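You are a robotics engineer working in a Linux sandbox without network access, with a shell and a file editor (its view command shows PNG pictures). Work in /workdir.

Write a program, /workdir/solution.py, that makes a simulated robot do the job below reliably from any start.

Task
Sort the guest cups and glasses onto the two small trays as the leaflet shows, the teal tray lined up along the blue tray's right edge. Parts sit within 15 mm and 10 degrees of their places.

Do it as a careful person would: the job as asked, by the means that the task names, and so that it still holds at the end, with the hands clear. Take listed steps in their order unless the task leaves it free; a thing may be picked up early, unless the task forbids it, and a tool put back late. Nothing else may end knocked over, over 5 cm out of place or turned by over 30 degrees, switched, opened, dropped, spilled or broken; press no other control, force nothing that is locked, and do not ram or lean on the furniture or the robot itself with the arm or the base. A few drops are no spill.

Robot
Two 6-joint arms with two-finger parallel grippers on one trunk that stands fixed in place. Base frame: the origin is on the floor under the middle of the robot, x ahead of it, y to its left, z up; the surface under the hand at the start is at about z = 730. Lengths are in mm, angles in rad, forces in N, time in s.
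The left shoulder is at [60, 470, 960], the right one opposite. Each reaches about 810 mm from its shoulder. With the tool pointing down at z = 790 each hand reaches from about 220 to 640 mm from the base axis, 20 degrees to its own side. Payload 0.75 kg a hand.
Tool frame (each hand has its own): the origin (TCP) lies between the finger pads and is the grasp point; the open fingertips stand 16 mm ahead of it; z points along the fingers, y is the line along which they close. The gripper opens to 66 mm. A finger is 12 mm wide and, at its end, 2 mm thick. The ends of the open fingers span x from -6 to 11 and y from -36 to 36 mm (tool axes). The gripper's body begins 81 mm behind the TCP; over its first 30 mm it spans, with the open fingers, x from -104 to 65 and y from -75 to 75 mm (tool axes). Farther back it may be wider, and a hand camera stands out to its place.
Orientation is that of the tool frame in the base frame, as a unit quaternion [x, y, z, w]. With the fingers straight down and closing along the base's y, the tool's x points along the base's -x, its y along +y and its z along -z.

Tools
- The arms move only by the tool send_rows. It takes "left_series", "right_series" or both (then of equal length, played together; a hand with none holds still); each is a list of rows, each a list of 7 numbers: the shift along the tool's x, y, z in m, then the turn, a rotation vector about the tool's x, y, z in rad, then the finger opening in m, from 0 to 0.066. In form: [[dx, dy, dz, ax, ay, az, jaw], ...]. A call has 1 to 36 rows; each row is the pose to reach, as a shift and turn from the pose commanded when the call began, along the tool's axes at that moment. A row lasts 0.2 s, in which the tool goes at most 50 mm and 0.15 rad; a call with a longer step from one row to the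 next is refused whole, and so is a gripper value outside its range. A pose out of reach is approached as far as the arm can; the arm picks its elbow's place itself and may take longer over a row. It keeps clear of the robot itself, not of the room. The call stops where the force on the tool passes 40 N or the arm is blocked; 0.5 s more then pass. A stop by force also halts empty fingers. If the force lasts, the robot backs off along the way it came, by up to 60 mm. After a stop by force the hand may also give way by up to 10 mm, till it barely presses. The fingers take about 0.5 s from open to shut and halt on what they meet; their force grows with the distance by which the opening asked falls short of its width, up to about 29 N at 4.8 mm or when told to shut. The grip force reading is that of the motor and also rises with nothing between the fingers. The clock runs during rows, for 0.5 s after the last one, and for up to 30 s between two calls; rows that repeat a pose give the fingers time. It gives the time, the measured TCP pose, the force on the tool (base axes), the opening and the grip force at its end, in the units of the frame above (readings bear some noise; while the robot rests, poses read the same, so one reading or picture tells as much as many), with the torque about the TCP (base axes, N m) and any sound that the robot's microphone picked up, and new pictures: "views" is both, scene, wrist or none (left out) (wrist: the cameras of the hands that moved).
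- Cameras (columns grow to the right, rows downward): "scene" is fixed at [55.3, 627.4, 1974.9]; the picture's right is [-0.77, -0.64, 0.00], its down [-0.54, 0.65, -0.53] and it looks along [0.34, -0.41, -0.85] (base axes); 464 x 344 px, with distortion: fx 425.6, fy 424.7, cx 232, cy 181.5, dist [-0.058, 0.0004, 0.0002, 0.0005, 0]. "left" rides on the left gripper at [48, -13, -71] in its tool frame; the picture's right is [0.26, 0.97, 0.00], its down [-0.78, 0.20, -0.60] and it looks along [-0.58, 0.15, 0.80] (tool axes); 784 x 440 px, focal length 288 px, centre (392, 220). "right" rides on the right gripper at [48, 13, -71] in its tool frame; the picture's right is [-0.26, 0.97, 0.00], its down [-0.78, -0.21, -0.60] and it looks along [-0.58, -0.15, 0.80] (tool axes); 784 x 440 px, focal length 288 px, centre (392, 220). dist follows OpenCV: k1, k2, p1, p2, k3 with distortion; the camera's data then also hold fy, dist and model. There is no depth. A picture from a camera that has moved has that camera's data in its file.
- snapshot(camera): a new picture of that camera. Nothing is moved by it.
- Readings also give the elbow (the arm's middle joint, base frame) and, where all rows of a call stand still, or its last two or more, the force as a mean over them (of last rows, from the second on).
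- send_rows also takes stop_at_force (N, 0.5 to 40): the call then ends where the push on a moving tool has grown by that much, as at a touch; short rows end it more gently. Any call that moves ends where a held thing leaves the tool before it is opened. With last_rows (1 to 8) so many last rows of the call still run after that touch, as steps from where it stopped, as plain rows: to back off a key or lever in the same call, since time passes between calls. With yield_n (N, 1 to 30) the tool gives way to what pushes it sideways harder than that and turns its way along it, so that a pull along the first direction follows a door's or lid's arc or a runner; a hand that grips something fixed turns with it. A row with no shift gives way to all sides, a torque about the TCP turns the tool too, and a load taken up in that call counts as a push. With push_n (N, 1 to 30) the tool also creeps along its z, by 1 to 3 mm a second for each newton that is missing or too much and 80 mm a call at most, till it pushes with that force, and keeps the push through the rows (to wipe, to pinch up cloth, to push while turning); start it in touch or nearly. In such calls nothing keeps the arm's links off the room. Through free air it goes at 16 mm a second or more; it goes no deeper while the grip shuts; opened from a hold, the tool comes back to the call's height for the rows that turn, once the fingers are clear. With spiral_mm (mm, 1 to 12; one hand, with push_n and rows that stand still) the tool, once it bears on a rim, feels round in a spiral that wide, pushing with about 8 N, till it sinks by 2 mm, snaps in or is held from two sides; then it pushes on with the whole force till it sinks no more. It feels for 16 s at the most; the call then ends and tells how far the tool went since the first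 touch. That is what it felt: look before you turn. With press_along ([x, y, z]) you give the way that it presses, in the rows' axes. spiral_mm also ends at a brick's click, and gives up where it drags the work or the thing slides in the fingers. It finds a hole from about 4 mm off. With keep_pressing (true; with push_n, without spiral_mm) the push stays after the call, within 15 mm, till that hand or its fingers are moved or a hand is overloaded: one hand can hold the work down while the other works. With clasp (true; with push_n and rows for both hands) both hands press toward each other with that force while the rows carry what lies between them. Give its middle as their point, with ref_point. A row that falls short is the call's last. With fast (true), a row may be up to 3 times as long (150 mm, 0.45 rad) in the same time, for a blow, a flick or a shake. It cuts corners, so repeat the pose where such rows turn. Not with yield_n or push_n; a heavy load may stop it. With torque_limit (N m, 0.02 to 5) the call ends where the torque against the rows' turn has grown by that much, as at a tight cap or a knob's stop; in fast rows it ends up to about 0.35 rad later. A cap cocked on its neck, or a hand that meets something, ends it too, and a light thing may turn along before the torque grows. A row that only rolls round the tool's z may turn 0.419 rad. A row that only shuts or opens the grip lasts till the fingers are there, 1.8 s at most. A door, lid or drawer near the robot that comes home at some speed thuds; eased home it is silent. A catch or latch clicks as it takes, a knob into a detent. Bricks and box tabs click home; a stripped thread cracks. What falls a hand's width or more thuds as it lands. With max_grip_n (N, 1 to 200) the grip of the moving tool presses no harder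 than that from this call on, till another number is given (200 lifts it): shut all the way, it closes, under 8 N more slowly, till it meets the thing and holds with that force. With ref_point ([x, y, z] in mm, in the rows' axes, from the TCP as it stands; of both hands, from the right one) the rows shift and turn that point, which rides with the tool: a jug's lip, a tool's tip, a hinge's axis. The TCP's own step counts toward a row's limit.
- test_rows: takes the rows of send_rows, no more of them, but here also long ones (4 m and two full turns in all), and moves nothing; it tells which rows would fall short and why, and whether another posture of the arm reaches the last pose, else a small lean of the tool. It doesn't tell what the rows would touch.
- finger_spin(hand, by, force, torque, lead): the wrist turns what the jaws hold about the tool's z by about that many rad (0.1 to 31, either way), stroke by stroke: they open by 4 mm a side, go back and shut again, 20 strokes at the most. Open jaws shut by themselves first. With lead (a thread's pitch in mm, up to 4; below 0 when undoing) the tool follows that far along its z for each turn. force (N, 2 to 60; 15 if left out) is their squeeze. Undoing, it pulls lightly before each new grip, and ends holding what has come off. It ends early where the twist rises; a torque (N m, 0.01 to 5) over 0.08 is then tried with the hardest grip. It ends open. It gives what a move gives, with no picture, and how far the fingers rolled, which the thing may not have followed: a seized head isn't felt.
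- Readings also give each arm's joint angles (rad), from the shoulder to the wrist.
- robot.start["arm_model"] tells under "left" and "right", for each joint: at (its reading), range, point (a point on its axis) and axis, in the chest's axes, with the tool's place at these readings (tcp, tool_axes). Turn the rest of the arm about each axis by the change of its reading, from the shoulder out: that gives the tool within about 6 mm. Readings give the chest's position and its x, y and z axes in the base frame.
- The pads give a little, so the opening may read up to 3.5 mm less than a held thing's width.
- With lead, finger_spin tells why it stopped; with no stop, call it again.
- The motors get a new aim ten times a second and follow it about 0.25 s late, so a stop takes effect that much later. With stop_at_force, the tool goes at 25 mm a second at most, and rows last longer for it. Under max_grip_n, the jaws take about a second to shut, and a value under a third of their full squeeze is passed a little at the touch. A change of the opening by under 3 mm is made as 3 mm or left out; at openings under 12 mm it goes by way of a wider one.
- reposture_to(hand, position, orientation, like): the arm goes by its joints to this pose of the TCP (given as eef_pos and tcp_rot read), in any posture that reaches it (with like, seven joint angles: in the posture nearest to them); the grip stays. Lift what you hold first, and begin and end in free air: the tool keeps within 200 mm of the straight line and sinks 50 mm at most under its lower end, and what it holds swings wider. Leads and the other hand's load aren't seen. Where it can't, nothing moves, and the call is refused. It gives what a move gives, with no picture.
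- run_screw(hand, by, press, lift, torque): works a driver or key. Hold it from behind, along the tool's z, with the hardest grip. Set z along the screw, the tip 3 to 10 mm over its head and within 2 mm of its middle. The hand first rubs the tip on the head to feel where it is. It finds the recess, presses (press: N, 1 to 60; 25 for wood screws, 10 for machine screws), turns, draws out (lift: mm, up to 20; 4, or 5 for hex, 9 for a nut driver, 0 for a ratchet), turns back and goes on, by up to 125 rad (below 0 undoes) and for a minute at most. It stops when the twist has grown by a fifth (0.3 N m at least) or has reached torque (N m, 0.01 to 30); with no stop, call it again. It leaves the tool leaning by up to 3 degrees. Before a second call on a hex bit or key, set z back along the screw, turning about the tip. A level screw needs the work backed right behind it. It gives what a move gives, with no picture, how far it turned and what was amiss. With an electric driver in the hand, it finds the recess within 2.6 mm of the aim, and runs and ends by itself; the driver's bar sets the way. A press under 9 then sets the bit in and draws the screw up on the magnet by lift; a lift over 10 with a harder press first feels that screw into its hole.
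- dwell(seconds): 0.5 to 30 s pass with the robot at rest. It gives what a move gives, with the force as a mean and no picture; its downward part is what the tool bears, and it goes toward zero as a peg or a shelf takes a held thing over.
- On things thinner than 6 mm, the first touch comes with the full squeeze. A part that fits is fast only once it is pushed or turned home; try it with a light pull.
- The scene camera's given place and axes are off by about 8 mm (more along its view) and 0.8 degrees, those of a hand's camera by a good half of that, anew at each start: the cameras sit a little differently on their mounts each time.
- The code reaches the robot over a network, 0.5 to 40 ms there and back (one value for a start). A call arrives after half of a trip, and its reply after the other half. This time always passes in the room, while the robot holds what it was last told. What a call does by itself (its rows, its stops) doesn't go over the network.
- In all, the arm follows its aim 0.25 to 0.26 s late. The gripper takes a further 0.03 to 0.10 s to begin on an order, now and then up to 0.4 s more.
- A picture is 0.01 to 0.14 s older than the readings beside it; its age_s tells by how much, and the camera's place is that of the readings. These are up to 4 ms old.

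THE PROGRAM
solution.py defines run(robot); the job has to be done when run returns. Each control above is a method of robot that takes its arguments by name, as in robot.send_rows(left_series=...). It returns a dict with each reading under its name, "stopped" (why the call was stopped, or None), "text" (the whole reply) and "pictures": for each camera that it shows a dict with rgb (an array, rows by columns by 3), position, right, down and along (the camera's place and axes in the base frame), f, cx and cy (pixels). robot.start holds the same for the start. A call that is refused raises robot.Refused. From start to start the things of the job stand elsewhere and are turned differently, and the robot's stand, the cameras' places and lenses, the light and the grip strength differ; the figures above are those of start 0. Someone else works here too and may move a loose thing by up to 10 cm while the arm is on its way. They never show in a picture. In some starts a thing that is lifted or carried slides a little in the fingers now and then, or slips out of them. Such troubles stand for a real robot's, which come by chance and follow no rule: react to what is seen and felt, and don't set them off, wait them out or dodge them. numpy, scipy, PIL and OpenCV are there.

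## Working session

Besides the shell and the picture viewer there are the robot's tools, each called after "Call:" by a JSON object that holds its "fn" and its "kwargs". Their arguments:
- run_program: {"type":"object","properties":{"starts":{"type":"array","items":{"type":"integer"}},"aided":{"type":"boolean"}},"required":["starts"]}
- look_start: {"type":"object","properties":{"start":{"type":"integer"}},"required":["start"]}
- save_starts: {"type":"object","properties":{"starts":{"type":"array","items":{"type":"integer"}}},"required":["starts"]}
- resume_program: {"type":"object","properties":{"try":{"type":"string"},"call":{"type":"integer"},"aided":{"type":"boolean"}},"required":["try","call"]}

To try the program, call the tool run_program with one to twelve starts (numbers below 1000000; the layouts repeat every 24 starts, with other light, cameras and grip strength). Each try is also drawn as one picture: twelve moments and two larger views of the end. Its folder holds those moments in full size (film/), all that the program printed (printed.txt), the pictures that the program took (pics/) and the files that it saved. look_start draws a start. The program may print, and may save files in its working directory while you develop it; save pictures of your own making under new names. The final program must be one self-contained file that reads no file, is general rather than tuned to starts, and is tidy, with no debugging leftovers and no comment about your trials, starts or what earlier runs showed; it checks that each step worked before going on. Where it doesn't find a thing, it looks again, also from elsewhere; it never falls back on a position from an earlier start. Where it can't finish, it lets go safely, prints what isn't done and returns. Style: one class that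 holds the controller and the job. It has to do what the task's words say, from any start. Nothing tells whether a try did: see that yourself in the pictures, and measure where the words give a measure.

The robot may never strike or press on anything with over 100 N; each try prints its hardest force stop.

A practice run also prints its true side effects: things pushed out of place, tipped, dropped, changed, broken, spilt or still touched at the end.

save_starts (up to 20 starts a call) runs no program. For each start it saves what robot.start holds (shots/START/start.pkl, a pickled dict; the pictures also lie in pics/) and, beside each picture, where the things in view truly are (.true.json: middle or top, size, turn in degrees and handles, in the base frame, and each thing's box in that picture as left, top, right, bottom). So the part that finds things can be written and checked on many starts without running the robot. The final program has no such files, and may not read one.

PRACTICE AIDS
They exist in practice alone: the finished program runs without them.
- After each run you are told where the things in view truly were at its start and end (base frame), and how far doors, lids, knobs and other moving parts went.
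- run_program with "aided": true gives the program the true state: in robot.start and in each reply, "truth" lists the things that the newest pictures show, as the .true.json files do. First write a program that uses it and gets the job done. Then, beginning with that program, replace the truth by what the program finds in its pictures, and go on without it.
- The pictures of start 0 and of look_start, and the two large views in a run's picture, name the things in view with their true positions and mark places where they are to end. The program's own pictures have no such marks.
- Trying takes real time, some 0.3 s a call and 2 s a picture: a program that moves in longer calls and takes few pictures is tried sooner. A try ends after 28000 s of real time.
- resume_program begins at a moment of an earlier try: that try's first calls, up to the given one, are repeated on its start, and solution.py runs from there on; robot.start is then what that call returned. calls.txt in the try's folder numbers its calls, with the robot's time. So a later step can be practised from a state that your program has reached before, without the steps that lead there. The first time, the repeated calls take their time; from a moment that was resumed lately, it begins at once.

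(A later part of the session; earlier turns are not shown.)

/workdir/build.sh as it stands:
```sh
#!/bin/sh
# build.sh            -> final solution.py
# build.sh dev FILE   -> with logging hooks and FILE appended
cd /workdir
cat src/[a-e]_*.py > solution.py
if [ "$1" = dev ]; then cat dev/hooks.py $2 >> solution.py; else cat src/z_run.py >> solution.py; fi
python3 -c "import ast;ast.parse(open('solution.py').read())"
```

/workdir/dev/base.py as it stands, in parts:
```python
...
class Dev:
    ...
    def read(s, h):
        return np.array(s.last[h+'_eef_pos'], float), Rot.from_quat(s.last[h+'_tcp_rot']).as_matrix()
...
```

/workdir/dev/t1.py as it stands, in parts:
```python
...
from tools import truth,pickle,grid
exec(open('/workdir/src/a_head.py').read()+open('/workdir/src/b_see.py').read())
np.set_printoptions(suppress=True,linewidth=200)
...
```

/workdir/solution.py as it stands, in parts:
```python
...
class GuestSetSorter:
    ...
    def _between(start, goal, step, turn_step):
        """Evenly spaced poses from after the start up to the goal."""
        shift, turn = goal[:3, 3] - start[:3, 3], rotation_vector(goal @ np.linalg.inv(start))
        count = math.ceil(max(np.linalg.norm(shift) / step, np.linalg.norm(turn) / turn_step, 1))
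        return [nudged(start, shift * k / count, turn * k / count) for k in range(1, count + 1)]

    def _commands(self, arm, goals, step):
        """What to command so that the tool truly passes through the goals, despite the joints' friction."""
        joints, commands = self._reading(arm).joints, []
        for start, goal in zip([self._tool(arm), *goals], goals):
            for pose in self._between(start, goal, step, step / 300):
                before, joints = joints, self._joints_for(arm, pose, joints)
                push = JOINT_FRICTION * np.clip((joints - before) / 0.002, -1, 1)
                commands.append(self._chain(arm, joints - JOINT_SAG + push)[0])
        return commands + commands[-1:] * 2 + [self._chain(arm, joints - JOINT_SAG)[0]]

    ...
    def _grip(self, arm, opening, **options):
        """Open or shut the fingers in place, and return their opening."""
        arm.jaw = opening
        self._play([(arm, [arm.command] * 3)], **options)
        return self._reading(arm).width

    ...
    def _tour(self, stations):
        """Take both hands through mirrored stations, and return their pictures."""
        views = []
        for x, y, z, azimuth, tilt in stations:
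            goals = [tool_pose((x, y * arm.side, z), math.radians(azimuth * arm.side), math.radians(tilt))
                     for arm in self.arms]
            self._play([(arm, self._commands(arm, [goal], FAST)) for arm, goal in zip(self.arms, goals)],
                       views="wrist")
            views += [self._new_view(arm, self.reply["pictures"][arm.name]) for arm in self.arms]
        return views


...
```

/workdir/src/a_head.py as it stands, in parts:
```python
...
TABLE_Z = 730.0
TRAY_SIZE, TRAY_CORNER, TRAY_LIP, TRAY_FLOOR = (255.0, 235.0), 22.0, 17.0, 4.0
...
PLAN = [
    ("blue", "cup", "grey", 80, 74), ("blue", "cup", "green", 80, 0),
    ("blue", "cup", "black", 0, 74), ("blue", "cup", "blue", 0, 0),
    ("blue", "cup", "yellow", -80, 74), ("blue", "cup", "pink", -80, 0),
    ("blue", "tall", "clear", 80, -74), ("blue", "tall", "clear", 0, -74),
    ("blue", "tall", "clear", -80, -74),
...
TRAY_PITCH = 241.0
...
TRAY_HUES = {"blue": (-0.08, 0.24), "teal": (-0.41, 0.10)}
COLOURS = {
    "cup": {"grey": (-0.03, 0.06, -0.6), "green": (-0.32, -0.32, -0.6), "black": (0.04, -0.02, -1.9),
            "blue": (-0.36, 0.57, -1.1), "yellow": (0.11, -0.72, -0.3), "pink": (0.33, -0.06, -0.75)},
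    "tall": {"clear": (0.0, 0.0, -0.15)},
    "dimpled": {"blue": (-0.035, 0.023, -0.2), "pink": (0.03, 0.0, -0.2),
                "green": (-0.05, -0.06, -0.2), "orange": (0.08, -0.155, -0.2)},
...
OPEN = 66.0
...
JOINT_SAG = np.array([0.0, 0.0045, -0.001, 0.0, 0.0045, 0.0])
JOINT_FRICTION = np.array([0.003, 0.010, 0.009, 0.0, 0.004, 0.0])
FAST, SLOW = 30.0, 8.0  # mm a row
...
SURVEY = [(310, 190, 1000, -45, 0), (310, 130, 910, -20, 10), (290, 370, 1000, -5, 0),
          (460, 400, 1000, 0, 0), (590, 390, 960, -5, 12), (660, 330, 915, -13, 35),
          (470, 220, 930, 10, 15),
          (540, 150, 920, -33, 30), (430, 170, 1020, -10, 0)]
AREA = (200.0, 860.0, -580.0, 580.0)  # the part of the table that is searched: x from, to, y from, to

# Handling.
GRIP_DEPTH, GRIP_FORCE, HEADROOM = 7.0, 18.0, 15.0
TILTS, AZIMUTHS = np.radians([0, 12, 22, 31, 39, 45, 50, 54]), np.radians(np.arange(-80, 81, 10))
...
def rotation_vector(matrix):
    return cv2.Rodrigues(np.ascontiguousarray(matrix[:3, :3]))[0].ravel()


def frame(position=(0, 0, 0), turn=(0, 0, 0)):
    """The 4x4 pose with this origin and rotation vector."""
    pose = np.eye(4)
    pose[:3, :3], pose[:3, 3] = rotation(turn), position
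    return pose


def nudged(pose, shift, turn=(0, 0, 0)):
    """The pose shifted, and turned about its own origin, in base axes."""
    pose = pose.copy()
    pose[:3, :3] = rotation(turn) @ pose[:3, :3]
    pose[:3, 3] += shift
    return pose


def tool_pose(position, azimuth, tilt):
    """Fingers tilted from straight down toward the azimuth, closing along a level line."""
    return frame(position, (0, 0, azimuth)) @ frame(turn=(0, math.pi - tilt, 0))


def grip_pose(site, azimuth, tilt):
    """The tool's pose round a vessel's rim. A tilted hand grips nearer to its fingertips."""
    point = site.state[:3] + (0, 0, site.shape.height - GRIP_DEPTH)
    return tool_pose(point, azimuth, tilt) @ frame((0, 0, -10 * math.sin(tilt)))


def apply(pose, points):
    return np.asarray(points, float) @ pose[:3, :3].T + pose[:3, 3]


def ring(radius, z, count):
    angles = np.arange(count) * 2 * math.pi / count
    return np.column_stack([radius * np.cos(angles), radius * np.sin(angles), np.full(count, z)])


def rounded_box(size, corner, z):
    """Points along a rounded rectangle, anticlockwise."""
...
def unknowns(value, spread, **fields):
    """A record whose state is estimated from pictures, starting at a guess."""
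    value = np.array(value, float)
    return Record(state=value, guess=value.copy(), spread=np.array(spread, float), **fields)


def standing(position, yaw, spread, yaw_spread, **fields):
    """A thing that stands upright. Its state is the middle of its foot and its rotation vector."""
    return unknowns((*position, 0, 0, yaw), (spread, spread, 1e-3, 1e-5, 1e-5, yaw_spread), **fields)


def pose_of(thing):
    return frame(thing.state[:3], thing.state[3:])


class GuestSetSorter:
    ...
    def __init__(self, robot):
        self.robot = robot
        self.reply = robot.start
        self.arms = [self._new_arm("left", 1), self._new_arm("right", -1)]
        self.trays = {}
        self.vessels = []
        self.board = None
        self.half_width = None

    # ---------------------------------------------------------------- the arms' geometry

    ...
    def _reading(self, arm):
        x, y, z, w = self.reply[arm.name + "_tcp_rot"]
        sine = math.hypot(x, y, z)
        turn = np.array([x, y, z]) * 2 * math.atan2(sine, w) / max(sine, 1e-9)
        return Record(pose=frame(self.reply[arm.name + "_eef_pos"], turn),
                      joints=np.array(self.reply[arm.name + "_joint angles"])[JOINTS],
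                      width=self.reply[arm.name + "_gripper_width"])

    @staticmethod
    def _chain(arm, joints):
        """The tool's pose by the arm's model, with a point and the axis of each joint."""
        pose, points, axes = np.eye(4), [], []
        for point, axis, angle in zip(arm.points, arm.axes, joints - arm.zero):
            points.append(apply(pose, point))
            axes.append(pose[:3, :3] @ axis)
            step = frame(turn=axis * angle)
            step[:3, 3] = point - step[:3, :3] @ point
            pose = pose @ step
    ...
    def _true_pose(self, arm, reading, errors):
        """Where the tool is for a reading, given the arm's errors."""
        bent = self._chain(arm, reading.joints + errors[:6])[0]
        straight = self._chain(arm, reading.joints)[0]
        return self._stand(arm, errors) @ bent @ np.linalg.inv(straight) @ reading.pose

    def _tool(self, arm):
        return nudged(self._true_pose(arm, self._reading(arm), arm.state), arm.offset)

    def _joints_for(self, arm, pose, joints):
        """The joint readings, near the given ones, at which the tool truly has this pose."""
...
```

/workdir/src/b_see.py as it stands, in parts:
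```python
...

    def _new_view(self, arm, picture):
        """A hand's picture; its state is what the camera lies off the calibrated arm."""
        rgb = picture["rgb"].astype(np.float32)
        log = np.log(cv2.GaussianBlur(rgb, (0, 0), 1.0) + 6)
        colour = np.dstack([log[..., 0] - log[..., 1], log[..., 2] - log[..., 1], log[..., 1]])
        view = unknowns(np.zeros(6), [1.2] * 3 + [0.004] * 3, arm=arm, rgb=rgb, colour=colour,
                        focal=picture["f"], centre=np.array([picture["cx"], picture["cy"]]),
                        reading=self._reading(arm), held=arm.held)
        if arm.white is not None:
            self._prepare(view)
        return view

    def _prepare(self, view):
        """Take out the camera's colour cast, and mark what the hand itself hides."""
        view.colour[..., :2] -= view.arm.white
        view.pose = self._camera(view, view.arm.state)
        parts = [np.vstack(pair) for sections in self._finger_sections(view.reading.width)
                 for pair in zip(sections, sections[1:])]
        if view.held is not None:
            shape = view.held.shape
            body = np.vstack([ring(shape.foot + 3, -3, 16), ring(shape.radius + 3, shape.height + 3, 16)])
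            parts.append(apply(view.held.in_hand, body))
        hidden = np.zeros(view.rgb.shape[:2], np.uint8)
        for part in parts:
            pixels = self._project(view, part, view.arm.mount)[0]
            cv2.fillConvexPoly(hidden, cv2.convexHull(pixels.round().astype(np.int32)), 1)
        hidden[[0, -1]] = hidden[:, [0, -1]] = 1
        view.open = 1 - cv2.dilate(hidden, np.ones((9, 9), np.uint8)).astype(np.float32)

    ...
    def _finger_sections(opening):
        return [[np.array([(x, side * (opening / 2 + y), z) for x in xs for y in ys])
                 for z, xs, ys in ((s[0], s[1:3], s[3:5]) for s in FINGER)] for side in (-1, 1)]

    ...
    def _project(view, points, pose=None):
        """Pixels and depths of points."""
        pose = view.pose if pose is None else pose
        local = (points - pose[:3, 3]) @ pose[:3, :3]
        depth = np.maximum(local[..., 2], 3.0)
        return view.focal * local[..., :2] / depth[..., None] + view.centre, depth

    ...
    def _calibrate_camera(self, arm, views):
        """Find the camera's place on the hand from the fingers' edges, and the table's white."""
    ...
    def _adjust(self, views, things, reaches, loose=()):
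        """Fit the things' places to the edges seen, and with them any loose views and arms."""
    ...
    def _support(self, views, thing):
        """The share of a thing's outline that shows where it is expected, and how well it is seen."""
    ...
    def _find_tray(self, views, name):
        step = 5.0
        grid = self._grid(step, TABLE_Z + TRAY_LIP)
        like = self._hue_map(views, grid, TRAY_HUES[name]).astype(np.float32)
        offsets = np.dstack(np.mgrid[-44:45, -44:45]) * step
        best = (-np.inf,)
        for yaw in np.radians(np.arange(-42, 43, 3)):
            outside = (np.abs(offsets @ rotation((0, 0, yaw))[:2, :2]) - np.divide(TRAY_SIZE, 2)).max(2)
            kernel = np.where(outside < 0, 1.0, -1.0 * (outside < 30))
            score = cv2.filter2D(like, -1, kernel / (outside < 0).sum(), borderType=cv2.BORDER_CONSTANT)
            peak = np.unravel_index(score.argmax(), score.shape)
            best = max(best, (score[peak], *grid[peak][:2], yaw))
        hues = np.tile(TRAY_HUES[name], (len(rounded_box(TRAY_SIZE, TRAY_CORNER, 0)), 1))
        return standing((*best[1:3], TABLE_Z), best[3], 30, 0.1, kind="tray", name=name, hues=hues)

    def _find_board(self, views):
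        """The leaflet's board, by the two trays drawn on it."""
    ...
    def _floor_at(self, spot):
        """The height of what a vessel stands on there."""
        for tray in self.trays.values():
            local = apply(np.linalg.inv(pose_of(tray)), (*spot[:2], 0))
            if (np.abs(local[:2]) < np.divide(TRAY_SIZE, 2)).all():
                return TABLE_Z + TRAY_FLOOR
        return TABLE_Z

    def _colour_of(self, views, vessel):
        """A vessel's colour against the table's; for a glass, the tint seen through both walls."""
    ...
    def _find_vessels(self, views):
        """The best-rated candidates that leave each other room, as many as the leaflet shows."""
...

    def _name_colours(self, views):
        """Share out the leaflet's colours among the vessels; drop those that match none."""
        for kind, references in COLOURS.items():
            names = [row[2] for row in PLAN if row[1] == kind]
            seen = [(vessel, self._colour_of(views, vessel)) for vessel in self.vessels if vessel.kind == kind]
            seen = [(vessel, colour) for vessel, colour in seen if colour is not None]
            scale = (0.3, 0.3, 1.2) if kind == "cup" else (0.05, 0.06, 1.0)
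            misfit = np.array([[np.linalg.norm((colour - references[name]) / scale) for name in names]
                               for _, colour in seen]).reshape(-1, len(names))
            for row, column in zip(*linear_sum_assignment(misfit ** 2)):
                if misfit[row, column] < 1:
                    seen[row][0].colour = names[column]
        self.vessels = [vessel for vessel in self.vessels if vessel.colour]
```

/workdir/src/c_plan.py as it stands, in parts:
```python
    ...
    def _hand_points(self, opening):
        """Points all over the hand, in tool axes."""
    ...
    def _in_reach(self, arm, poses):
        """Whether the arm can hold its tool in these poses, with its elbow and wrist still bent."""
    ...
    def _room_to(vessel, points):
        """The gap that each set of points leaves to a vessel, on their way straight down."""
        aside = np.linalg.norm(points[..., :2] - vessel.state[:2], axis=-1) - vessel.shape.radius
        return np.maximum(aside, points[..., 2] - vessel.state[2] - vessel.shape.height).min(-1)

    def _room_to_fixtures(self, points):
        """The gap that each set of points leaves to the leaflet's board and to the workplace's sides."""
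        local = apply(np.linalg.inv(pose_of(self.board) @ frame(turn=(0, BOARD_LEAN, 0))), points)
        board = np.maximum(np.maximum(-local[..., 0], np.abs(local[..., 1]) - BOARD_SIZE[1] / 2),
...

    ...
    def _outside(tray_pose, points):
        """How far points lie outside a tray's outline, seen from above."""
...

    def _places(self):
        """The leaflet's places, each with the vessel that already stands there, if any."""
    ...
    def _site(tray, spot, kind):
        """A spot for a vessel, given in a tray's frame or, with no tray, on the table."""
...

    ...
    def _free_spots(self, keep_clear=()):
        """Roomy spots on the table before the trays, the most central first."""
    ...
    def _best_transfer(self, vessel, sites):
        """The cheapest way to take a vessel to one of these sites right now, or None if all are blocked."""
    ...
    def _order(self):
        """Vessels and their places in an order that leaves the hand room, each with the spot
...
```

```bash
cd /workdir; export OMP_NUM_THREADS=1; cat > src/d_move.py <<'E'

    # ---------------------------------------------------------------- moving

    @staticmethod
    def _between(start, goal, step, turn_step):
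        """Evenly spaced poses from after the start up to the goal."""
        shift, turn = goal[:3, 3] - start[:3, 3], rotation_vector(goal @ np.linalg.inv(start))
        count = math.ceil(max(np.linalg.norm(shift) / step, np.linalg.norm(turn) / turn_step, 1))
        return [nudged(start, shift * k / count, turn * k / count) for k in range(1, count + 1)]

    def _anchor(self, arm):
        """Command the pose that the arm stands in, so that later rows start from a known pose."""
        position, orientation, joints = (self.reply[arm.name + key] for key in ("_eef_pos", "_tcp_rot", "_joint angles"))
        arm.command = self._reading(arm).pose
        self.reply = self.robot.reposture_to(hand=arm.name, position=position, orientation=orientation, like=joints)

    def _route(self, arm, goals, step):
        """What to command so that the tool truly passes through the goals, despite the joints' friction."""
        joints, aims = self._reading(arm).joints, []
        for start, goal in zip([self._tool(arm), *goals], goals):
            for pose in self._between(start, goal, step, max(step, 15) / 300):
                before, joints = joints, self._joints_for(arm, pose, joints)
                aims.append(joints + JOINT_FRICTION * np.clip((joints - before) / 0.002, -1, 1))
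        aims = np.array([*aims, aims[-1], aims[-1], joints]) - arm.sag
        aims = np.clip(aims, arm.range[0] + 0.003, arm.range[1] - 0.003)
        return Record(arm=arm, commands=[self._chain(arm, aim)[0] for aim in aims], joints=joints)

    def _play(self, routes, free=True, **options):
        """Play the arms' routes together; in free air, learn from where they end.

        Raises RuntimeError if an arm stops short."""
        rows = [[pose for start, goal in zip([route.arm.command, *route.commands], route.commands)
                 for pose in self._between(start, goal, 49, 0.147)] for route in routes]
        length = max(map(len, rows))
        for first in range(0, length, 36):
            last, series = min(first + 36, length), {}
            for route, poses in zip(routes, rows):
                poses = [poses[min(k, len(poses) - 1)] for k in range(first, last)]
                series[route.arm.name + "_series"] = [
                    np.r_[step[:3, 3] / 1000, rotation_vector(step), route.arm.jaw / 1000].tolist()
                    for step in np.linalg.inv(route.arm.command) @ np.array(poses)]
                route.arm.command = poses[-1]
            self.reply = self.robot.send_rows(**series, **(options if last == length else {}))
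            if self.reply["stopped"] or "out of reach" in self.reply["text"]:
                reason = self.reply["stopped"] or "out of reach"
                for route in routes:
                    self._anchor(route.arm)
                raise RuntimeError(f"the arm stopped short: {reason}")
        for route in routes if free else ():
            lag = self._reading(route.arm).joints - route.joints
            route.arm.sag = JOINT_SAG + np.clip(route.arm.sag + 0.7 * lag - JOINT_SAG, -0.03, 0.03)

    def _move(self, arm, *goals, step=FAST, **options):
        self._play([self._route(arm, goals, step)], **options)

    def _settle(self, arm, goal, tolerance=1.5):
        """Close in on a pose until the readings agree with it."""
        for _ in range(3):
            if math.dist(self._tool(arm)[:3, 3], goal[:3, 3]) > tolerance:
                self._move(arm, goal, step=SLOW)

    def _grip(self, arm, opening, **options):
        """Open or shut the fingers in place, and return their opening."""
        arm.jaw = opening
        self._play([Record(arm=arm, commands=[arm.command] * 3)], free=False, **options)
        return self._reading(arm).width

    def _way_to(self, arm, goal):
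        """Poses that take the hand, and what it holds, up over the vessels and clear of the board to a goal."""
        start = self._tool(arm)
        hand = self._hand_points(OPEN)
        if arm.held:
            hand = np.vstack([hand, apply(arm.held.in_hand, ring(arm.held.shape.radius, 0, 12))])
        standing_vessels = [vessel for vessel in self.vessels if vessel is not arm.held]
        best = (-np.inf,)
        for back, height in itertools.product((0, 50, 100), np.arange(TABLE_Z + 45, TABLE_Z + 235, 10)):
            ends = [nudged(pose, (0, 0, max(height - pose[2, 3], 0))) for pose in (start, goal)]
            limit = max(start[0, 3], goal[0, 3]) - back
            inner = [nudged(pose, (min(limit - pose[0, 3], 0), 0, 0)) for pose in ends]
            corners = [ends[0], *inner, ends[1]] if back else ends
            points = np.array([apply(pose, hand) for a, b in zip(corners, corners[1:])
                               for pose in [a, *self._between(a, b, 20, 0.2)]])
            low = points.reshape(-1, 3)[points[..., 2].ravel() < TABLE_Z + 140]
            gaps = [points[..., 2].min() - TABLE_Z - TRAY_LIP]
            gaps += [self._room_to(vessel, low) for vessel in standing_vessels if len(low)]
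            fixtures = self._room_to_fixtures(points)
            room = min(min(gaps), fixtures.min() + max(HEADROOM + 1 - min(fixtures[[0, -1]]), 0))
            if room > best[0]:
                best = (room, corners)
            if room >= HEADROOM:
                break
        return [*best[1], goal]

    def _rest(self, arm):
        """Take a hand back to its own side, well above the table."""
        goal = tool_pose((REST[0], arm.side * REST[1], REST[2]), 0, 0)
        if math.dist(self._tool(arm)[:3, 3], goal[:3, 3]) > 30:
            self._move(arm, *self._way_to(arm, goal))

    def _tour(self, stations):
        """Take both hands through mirrored stations, and return their pictures."""
        views = []
        for x, y, z, azimuth, tilt in stations:
            goals = [tool_pose((x, y * arm.side, z), math.radians(azimuth * arm.side), math.radians(tilt))
                     for arm in self.arms]
            self._play([self._route(arm, [goal], FAST) for arm, goal in zip(self.arms, goals)], views="wrist")
            views += [self._new_view(arm) for arm in self.arms]
        return views
E
cat > src/e_job.py <<'E'

    # ---------------------------------------------------------------- keeping track

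    def _survey(self):
        """Look over the whole table, and again from elsewhere if a vessel is not accounted for."""
        known, views = self.vessels, []
        for arm in self.arms:
            arm.jaw, arm.offset = OPEN, np.zeros(3)
        for shift in ((0, 0, 0, 0, 0), (-35, 30, 15, 20, 6)):
            views += self._tour(np.add(SURVEY, shift))
            for arm in self.arms:
                if arm.white is None:
                    self._calibrate_camera(arm, [view for view in views if view.arm is arm])
            self.vessels = []
            self.trays = {name: self._find_tray(views, name) for name in TRAY_HUES}
            trays = list(self.trays.values())
            self._adjust(views, trays, (45, 30, 16, 8, 4, 3), views + self.arms)
            self._find_vessels(views)
            self._adjust(views, trays + self.vessels, (5, 3, 3), views + self.arms)
            self._name_colours(views, known)
            if len(self.vessels) == len(PLAN):
                break
        if min(self._support(views, tray)[0] for tray in trays) < 0.3:
            raise RuntimeError("the two trays were not found")
        if self.board is None:
            self.board = self._find_board(views)
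            self._adjust(views, [self.board], (20, 10, 5, 3))
            self.half_width = max(abs(thing.state[1]) for thing in trays + self.vessels) + 90
        for thing in trays + self.vessels:
            self._remember(thing, thing.state[:3], thing.state[5], 1.0)

    @staticmethod
    def _remember(thing, position, yaw, spread):
        """Take this as a thing's place from now on, known to within the spread."""
        vars(thing).update(vars(standing(position, yaw, spread, spread / 200 if thing.kind == "tray" else 1e-5)))

    def _observe(self, views, needed, reaches=(10, 5, 3)):
        """Bring the known places in line with new pictures.

        Raises LookupError if one of the needed things does not show where it was."""
        things = [thing for thing in [*self.trays.values(), *self.vessels]
                  if not any(thing is arm.held for arm in self.arms) and self._support(views, thing)[1] > 0.1]
        self._adjust(views, things, reaches, views)
        for thing in needed:
            support, seen = self._support(views, thing)
            if support < 0.3 and seen > 0.1:
                raise LookupError(f"the {thing.colour} {thing.kind} is not where it was")

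    def _look(self, arm, goals, needed, step=FAST):
        """Move and look: at what the hand holds, at the things around, and so at where the hand is."""
        self._move(arm, *goals, step=step, views="wrist")
        view = self._new_view(arm)
        if arm.held:
            self._check_hold(view)
        self._observe([view], needed)
        arm.offset = view.state[:3] + np.cross(view.state[3:], self._tool(arm)[:3, 3] - view.pose[:3, 3])

    def _check_hold(self, view):
        """Measure how the held vessel sits in the fingers, and hide it in the view."""
        vessel, tool = view.arm.held, self._true_pose(view.arm, view.reading, view.arm.state)
        pose = tool @ vessel.in_hand
        fit = unknowns((*pose[:3, 3], *np.cross((0, 0, 1), pose[:3, 2])), (6, 6, 6, 0.08, 0.08, 1e-3),
                       kind=vessel.kind, shape=vessel.shape)
        self._adjust([view], [fit], (16, 8, 4, 3))
        vessel.fit = fit
        if self._support([view], fit)[0] > 0.4:
            vessel.in_hand = np.linalg.inv(tool) @ pose_of(fit)
        shape = vessel.shape
        self._hide(view, [apply(vessel.in_hand, np.vstack([ring(shape.foot + 2, -2, 16),
                                                           ring(shape.radius + 2, shape.height + 2, 16)]))])

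    # ---------------------------------------------------------------- the vessels

    def _take_turn(self, arm):
        for other in self.arms:
            if other is not arm:
                self._rest(other)

    def _pick(self, arm, vessel, azimuth, tilt):
        def above(height):
            return nudged(grip_pose(vessel, azimuth, tilt), (0, 0, height))

        arm.jaw = vessel.shape.opening
        back = above(0) @ frame((0, 0, -(TABLE_Z + 150 - above(0)[2, 3]) / math.cos(tilt)))
        self._look(arm, self._way_to(arm, back), [vessel])
        self._look(arm, [above(back[2, 3] - above(0)[2, 3]), above(HOVER)], [vessel], step=15)
        self._settle(arm, above(HOVER))
        self._move(arm, above(0), step=SLOW)
        self._settle(arm, above(0), 2.5)
        width = self._grip(arm, 0, max_grip_n=GRIP_FORCE)
        if not -10 < width - 2 * vessel.shape.radius < 2:
            raise LookupError(f"the fingers did not close on the {vessel.colour} {vessel.kind}")
        vessel.in_hand = np.linalg.inv(self._tool(arm)) @ pose_of(vessel)
        vessel.in_hand[1, 3] = 0
        arm.held = vessel

    def _put(self, arm, site, azimuth, tilt):
        vessel = arm.held

        def above(height):
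            """The tool's pose with the vessel upright, this high over the site."""
            pose = tool_pose((0, 0, 0), azimuth, tilt)
            pose = nudged(pose, 0, np.cross((pose @ vessel.in_hand)[:3, 2], (0, 0, 1)))
            spot = self._site(site.tray, site.spot, vessel.kind).state
            return nudged(pose, spot + (0, 0, height) - (pose @ vessel.in_hand)[:3, 3])

        needed = [site.tray] if site.tray else []
        self._look(arm, [nudged(self._tool(arm), (0, 0, 25))], [], step=SLOW)
        self._look(arm, self._way_to(arm, above(10))[:-1], needed, step=20)
        self._look(arm, [above(10)], needed, step=12)
        self._settle(arm, above(10))
        self._move(arm, above(-1), step=4, free=False)
        foot = (self._tool(arm) @ vessel.in_hand)[:3, 3]
        self._grip(arm, vessel.shape.opening)
        arm.held = None
        self._remember(vessel, (*foot[:2], site.state[2]), 0, 2.0)
        self._look(arm, [nudged(self._tool(arm), (0, 0, HOVER + 5))], [vessel], step=SLOW)
        self._remember(vessel, vessel.state[:3], 0, 1.0)

    def _transfer(self, vessel, sites):
        """Take a vessel to the handiest of these sites. Returns False if there is no room for that."""
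        way = self._best_transfer(vessel, sites)
        if way:
            self._take_turn(way.arm)
            self._pick(way.arm, vessel, way.take, way.tilt)
            self._put(way.arm, way.site, way.put, way.tilt)
        return bool(way)

    def _set_aside(self, vessel, keep_clear=()):
        return self._transfer(vessel, [self._site(None, spot, vessel.kind) for spot in self._free_spots(keep_clear)[:60:6]])

    # ---------------------------------------------------------------- the trays

    def _tray_goal(self):
        return pose_of(self.trays["blue"]) @ frame((0, -TRAY_PITCH, 0))

    def _tray_misfit(self):
        """How far the teal tray's worst corner is from its place."""
        corners = rounded_box(TRAY_SIZE, TRAY_CORNER, 0)
        return np.linalg.norm(apply(pose_of(self.trays["teal"]), corners) - apply(self._tray_goal(), corners), axis=1).max()

    def _tray_path(self):
        """Poses that take the teal tray to its place without brushing the blue one."""
        start, goal = pose_of(self.trays["teal"]), self._tray_goal()
        outline = rounded_box(TRAY_SIZE, TRAY_CORNER, 0)
        for aside in (0, 10, 20, 35, 50, 70):
            via = goal @ frame((0, -aside, 0))
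            path = [start, *self._between(start, via, 5, 0.02), *self._between(via, goal, 5, 0.02)]
            gaps = [self._outside(pose_of(self.trays["blue"]), apply(pose, outline)).min() for pose in path]
            if min(gaps) > min(gaps[0], gaps[-1]) - 1.5:
                break
        return path

    def _line_up(self):
        """Pinch the teal tray's near wall and slide it beside the blue one, or first clear its way."""
        arm, teal, path = self.arms[1], self.trays["teal"], self._tray_path()
        aboard = [vessel for vessel in self.vessels if self._outside(path[0], vessel.state[:3]) < 0]
        hand, options = self._hand_points(PINCH_OPENING), []
        for along in (0, -30, 30, -60, 60, -80):
            hold = tool_pose((5.5 - TRAY_SIZE[0] / 2, along, TRAY_FLOOR + 19), math.pi / 2, 0)
            points = np.array([apply(pose @ hold, hand) for pose in path])
            gaps = [self._room_to(vessel, points[0]) if any(vessel is other for other in aboard) else
                    min(self._room_to(vessel, points).min(),
                        *(self._outside(pose, vessel.state[:3]) - vessel.shape.radius for pose in path))
                    for vessel in self.vessels]
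            if self._in_reach(arm, np.array([nudged(pose @ hold, (0, 0, up)) for pose in path for up in (0, 130)])).all():
                options.append((min(*gaps, 10), -abs(along), hold, self.vessels[np.argmin(gaps)]))
        if not options:
            raise RuntimeError("the teal tray is out of reach")
        gap, _, hold, nearest = max(options, key=lambda option: option[:2])
        if gap < 5:
            if not self._set_aside(nearest, path + [pose @ frame((-50, 0, 0)) for pose in path]):
                raise RuntimeError(f"the {nearest.colour} {nearest.kind} is in the teal tray's way")
            return
        self._take_turn(arm)
        arm.jaw = PINCH_OPENING
        self._look(arm, self._way_to(arm, nudged(path[0] @ hold, (0, 0, 130))), [teal])
        self._look(arm, [nudged(pose_of(teal) @ hold, (0, 0, 35))], [teal], step=15)
        self._settle(arm, nudged(pose_of(teal) @ hold, (0, 0, 25)))
        self._move(arm, pose_of(teal) @ hold, step=SLOW)
        self._settle(arm, pose_of(teal) @ hold)
        if not 5 < self._grip(arm, 0, max_grip_n=200) < 18:
            raise LookupError("the fingers did not close on the teal tray's wall")
        hold = np.linalg.inv(pose_of(teal)) @ self._tool(arm)
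        self._move(arm, *(pose @ hold for pose in self._tray_path()[1:]), step=SLOW)
        self._settle(arm, self._tray_goal() @ hold)
        self._grip(arm, PINCH_OPENING)
        self._move(arm, nudged(self._tool(arm), (0, 0, 130)), step=12)
        moved = self._tray_goal() @ np.linalg.inv(pose_of(teal))
        for thing in [teal, *aboard]:
            self._remember(thing, apply(moved, thing.state[:3]), self.trays["blue"].state[5] * (thing is teal), 8.0)
        arm.jaw = OPEN
        self._observe(self._tour(TRAY_STATIONS), self.trays.values(), (20, 10, 5, 3))
        for thing in [teal, *aboard]:
            self._remember(thing, thing.state[:3], thing.state[5], 1.0)

    # ---------------------------------------------------------------- the job

    def _let_go(self, arm):
        """Leave whatever the fingers have where it can stand, and lift the hand clear."""
        if arm.held and self._reading(arm).width > 20:
            foot = (self._tool(arm) @ arm.held.in_hand)[:3, 3]
            self._move(arm, nudged(self._tool(arm), (0, 0, self._floor_at(foot) - foot[2])), step=SLOW, free=False)
        arm.held = None
        self._grip(arm, OPEN)
        self._move(arm, nudged(self._tool(arm), (0, 0, max(TABLE_Z + 150 - self._tool(arm)[2, 3], 0))), step=12)
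        self._rest(arm)

    def _next_step(self):
        """Do the next thing that the job needs. Returns False when there is none."""
        loaded = any(place.vessel and place.tray.colour == "teal" for place in self._places())
        if self._tray_misfit() > (10 if loaded or self.slides > 3 else 5):
            self.slides += 1
            self._line_up()
            return True
        for vessel, place, stopover in self._order():
            if self._transfer(vessel, [self._site(stopover.tray, stopover.spot, vessel.kind) if stopover else place]):
                return True
        return False

    def sort(self):
        for arm in self.arms:
            self._anchor(arm)
        for _ in range(6):
            try:
                self._survey()
                steps = 0
                while steps < 30 and self._next_step():
                    steps += 1
                if not steps:
                    break
            except (LookupError, RuntimeError) as trouble:
                print(f"Looking again: {trouble}")
            for arm in self.arms:
                self._let_go(arm)
        for arm in self.arms:
            self._rest(arm)
E
python3 - <<'E'
s=open('src/a_head.py').read()
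s=s.replace("GRIP_DEPTH, GRIP_FORCE, HEADROOM = 7.0, 18.0, 15.0","GRIP_DEPTH, GRIP_FORCE, PINCH_OPENING = 7.0, 18.0, 36.0\nHOVER, HEADROOM = 35.0, 15.0\nREST = (290.0, 370.0, 1000.0)")
s=s.replace("AREA = (","TRAY_STATIONS = [(400, 170, 980, -10, 0), (330, 190, 980, -45, 0)]\nAREA = (")
s=s.replace("        self.half_width = None\n","        self.half_width = None\n        self.slides = 0\n")
open('src/a_head.py','w').write(s)
s=open('src/b_see.py').read()
s=s.replace('''    def _new_view(self, arm, picture):
        """A hand's picture; its state is what the camera lies off the calibrated arm."""
''','''    def _new_view(self, arm):
        """A hand's latest picture; its state is what the camera lies off the calibrated arm."""
        picture = self.reply["pictures"][arm.name]
''')
s=s.replace("reading=self._reading(arm), held=arm.held)","reading=self._reading(arm), held=arm.held, open=np.pad(np.ones(np.subtract(rgb.shape[:2], 10), np.float32), 5))")
old=s[s.index("        parts = [np.vstack(pair) for sections"):s.index("    @staticmethod\n    def _finger_sections")]
s=s.replace(old,'''        self._hide(view, [np.vstack(pair) for sections in self._finger_sections(view.reading.width)
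                          for pair in zip(sections, sections[1:])])

    def _hide(self, view, parts):
        """Mask convex parts, given by points in tool axes, out of a view."""
        hidden = np.zeros(view.open.shape, np.uint8)
        for part in parts:
            pixels = self._project(view, part, view.arm.mount)[0]
            cv2.fillConvexPoly(hidden, cv2.convexHull(pixels.round().astype(np.int32)), 1)
        view.open *= 1 - cv2.dilate(hidden, np.ones((9, 9), np.uint8))

''')
s=s.replace('kind="tray", name=name, hues=hues','kind="tray", colour=name, hues=hues')
old=s[s.index("    def _name_colours"):]
s=s.replace(old,'''    def _name_colours(self, views, known):
        """Share out the leaflet's colours among the vessels; drop those that match none.

        A vessel that stands where a known one stood keeps that one's colour."""
        for kind, references in COLOURS.items():
            names = [row[2] for row in PLAN if row[1] == kind]
            vessels = [vessel for vessel in self.vessels if vessel.kind == kind]
            scale = (0.3, 0.3, 1.2) if kind == "cup" else (0.05, 0.06, 1.0)
            misfit = np.full((len(vessels), len(names)), 0.9)
            for row, vessel in zip(misfit, vessels):
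                colour = self._colour_of(views, vessel)
                if colour is not None:
                    row[:] = [np.linalg.norm((colour - references[name]) / scale) for name in names]
                for other in known:
                    if other.kind == kind and math.dist(other.state[:2], vessel.state[:2]) < 20:
                        row[:] = [3 * (name != other.colour) for name in names]
            for row, column in zip(*linear_sum_assignment(misfit ** 2)):
                if misfit[row, column] < 1:
                    vessels[row].colour = names[column]
        self.vessels = [vessel for vessel in self.vessels if vessel.colour]
''')
open('src/b_see.py','w').write(s)
E
cat > dev/hooks.py <<'E'


import pickle, sys, time, traceback
np.set_printoptions(suppress=True, linewidth=200)
def log(*a):
    with open('out.txt', 'a') as f: print(*a, file=f)
def nm(t): return (t.colour or '?')[:4] + t.kind[0].upper() + ('y' if t.kind == 'tray' else '')
class Recorder:
    def __init__(s, robot):
        s.r = robot; s.start = robot.start; s.Refused = robot.Refused; s.n = 0
        s.f = open('log.pkl', 'wb'); pickle.dump(dict(robot.start), s.f)
    def __getattr__(s, name):
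        def call(**kw):
            rep = getattr(s.r, name)(**kw); s.n += 1
            pickle.dump(dict(rep, call=name, args=kw), s.f); s.f.flush()
            return rep
        return call
class Logged(GuestSetSorter):
    def _play(self, routes, free=True, **kw):
        sag = [r.arm.sag.copy() for r in routes]; q0 = [self._reading(r.arm).joints for r in routes]
        try: super()._play(routes, free, **kw)
        except RuntimeError as e:
            log('  #%d STOP' % self.robot.n, e); raise
        with open('lag.txt', 'a') as f:
            for r, s, q in zip(routes, sag, q0):
                if free: print(self.robot.n, r.arm.side, int(bool(r.arm.held)), *np.r_[q, r.joints, self._reading(r.arm).joints, s].round(4), file=f)
    def _move(self, arm, *goals, **kw):
        super()._move(arm, *goals, **kw)
        T = self._tool(arm); g = goals[-1]
        log('  #%d t%.0f %s' % (self.robot.n, self.reply['t'], arm.name[0]), g[:3, 3].round().astype(int), 'err', (T[:3, 3]-g[:3, 3]).round(1), np.degrees(rotation_vector(T@np.linalg.inv(g))).round(1),
            'F', np.round(self.reply[arm.name+'_force']).astype(int), 'w', self._reading(arm).width)
    def _grip(self, arm, opening, **kw):
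        w = super()._grip(arm, opening, **kw)
        log('  #%d grip' % self.robot.n, opening, '->', w, self.reply[arm.name+'_grasp_force'], self._tool(arm)[:3, 3].round(1))
        return w
    def _observe(self, views, needed, *a):
        things = [t for t in [*self.trays.values(), *self.vessels] if not any(t is arm.held for arm in self.arms)]; old = [t.state.copy() for t in things]
        try: super()._observe(views, needed, *a)
        finally:
            o = []
            for t, p in zip(things, old):
                su, se = self._support(views, t); d = np.linalg.norm(t.state[:2]-p[:2])
                if any(t is n for n in needed) or se > .25 and (su < .4 or d > 2.5): o.append('%s%s %.2f/%.2f d%.1f' % ('*'*any(t is n for n in needed), nm(t), su, se, d))
            log('     see', views[0].state[:3].round(1), np.degrees(views[0].state[3:]).round(1), ' '.join(o))
    def _check_hold(self, view):
        v = view.arm.held; old = v.in_hand.copy(); op = view.open.copy()
        super()._check_hold(view)
        op, view.open = view.open, op; su = self._support([view], v.fit); view.open = op
        top = lambda P: apply(P, (0, 0, v.shape.height))
        log('     hold %.2f/%.2f' % su, 'rim', top(v.in_hand).round(1), 'd', (top(v.in_hand)-top(old)).round(1), 'dturn', np.degrees(np.cross(old[:3, 2], v.in_hand[:3, 2])).round(1))
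    def _survey(self):
        t0 = time.process_time()
        try: super()._survey()
        finally:
            log('SURVEY #%d' % self.robot.n, len(self.vessels), '%.0fs' % (time.process_time()-t0), [(t.state[[0, 1, 5]]*[1, 1, 57.3]).round(1).tolist() for t in [*self.trays.values(), self.board] if t])
            log('   ', ' '.join('%s(%d,%d)%.2f' % (nm(v), *v.state[:2], v.rating) for v in self.vessels))
    def _pick(self, arm, v, az, tilt):
        log('PICK #%d' % self.robot.n, nm(v), v.state[:2].round(1), arm.name, 'az %.0f tilt %.0f' % (np.degrees(az), np.degrees(tilt))); super()._pick(arm, v, az, tilt)
    def _put(self, arm, site, az, tilt):
        v = arm.held; log('PUT #%d' % self.robot.n, site.state[:2].round(1), 'az %.0f' % np.degrees(az)); super()._put(arm, site, az, tilt)
        log('PLACED', nm(v), (v.state[:2]-self._site(site.tray, site.spot, v.kind).state[:2]).round(1))
    def _line_up(self):
        log('TRAY #%d misfit %.1f' % (self.robot.n, self._tray_misfit())); super()._line_up(); log('TRAYDONE misfit %.1f' % self._tray_misfit())
    def _let_go(self, arm):
        if sys.exc_info()[1] is not None: log('TROUBLE', sys.exc_info()[1])
        super()._let_go(arm)
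def run(robot):
    import builtins
    global print
    t0 = time.time()
    def print(*a, **k):
        if 'file' not in k: log('PRINT', *a)
        builtins.print(*a, **k)
    try: Logged(Recorder(robot)).sort()
    except Exception: log(traceback.format_exc()); raise
    log('END real %.0f s' % (time.time()-t0))
E
./build.sh dev
```

```text
(no output)
```

Call:
{"fn": "run_program", "kwargs": {"starts": [25]}}

```text
start 25: the program ran to its end; ended at 819 s after 340 calls; force stops 0; side effects: none; picture: runs/008_start25/film.png
truly, at the start (base frame, mm): small tray middle [557.0, 134.0, 739.0], turned -85.0 degrees; small tray middle [482.0, -161.0, 739.0], turned -99.0 degrees; guest cup middle [494.0, 326.0, 766.0], turned -67.0 degrees; guest cup middle [380.0, 451.0, 766.0], turned 114.0 degrees; guest cup middle [700.0, -361.0, 766.0], turned 50.0 degrees; guest cup middle [711.0, 421.0, 766.0], turned -110.0 degrees; guest cup middle [679.0, 321.0, 766.0], turned 38.0 degrees; guest cup middle [405.0, -444.0, 766.0], turned 147.0 degrees; tall guest glass middle [605.0, 458.0, 780.0], turned 107.0 degrees; tall guest glass middle [505.0, -348.0, 780.0], turned 128.0 degrees; tall guest glass middle [593.0, -453.0, 780.0], turned -156.0 degrees; dimpled guest glass middle [373.0, -352.0, 758.0], turned 179.0 degrees; dimpled guest glass middle [519.0, 446.0, 758.0], turned 13.0 degrees; dimpled guest glass middle [711.0, -459.0, 758.0], turned 85.0 degrees; dimpled guest glass middle [762.0, -240.0, 758.0], turned -173.0 degrees; dimpled guest glass middle [595.0, 320.0, 758.0], turned 50.0 degrees
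truly, at the end (base frame, mm): small tray middle [557.0, 134.0, 739.0], turned -85.0 degrees; small tray middle [577.0, -109.0, 739.0], turned -86.0 degrees; guest cup middle [630.0, 213.0, 770.0], turned -77.0 degrees; guest cup middle [639.0, 138.0, 770.0], turned 34.0 degrees; guest cup middle [550.0, 208.0, 770.0], turned 120.0 degrees; guest cup middle [556.0, 133.0, 770.0], turned -139.0 degrees; guest cup middle [473.0, 199.0, 770.0], turned 18.0 degrees; guest cup middle [405.0, -444.0, 766.0], turned 147.0 degrees; tall guest glass middle [643.0, 64.0, 784.0], turned 36.0 degrees; tall guest glass middle [505.0, -348.0, 780.0], turned 128.0 degrees; tall guest glass middle [564.0, 60.0, 784.0], turned -26.0 degrees; dimpled guest glass middle [373.0, -352.0, 758.0], turned 179.0 degrees; dimpled guest glass middle [519.0, 446.0, 758.0], turned 13.0 degrees; dimpled guest glass middle [661.0, -101.0, 762.0], turned 125.0 degrees; dimpled guest glass middle [762.0, -240.0, 758.0], turned -173.0 degrees; dimpled guest glass middle [595.0, 320.0, 758.0], turned 50.0 degrees
Looking again: the arm stopped short: out of reach
Looking again: the arm stopped short: out of reach
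Looking again: the arm stopped short: out of reach
Looking again: the arm stopped short: out of reach
Looking again: the arm stopped short: out of reach
Looking again: the arm stopped short: out of reach
```

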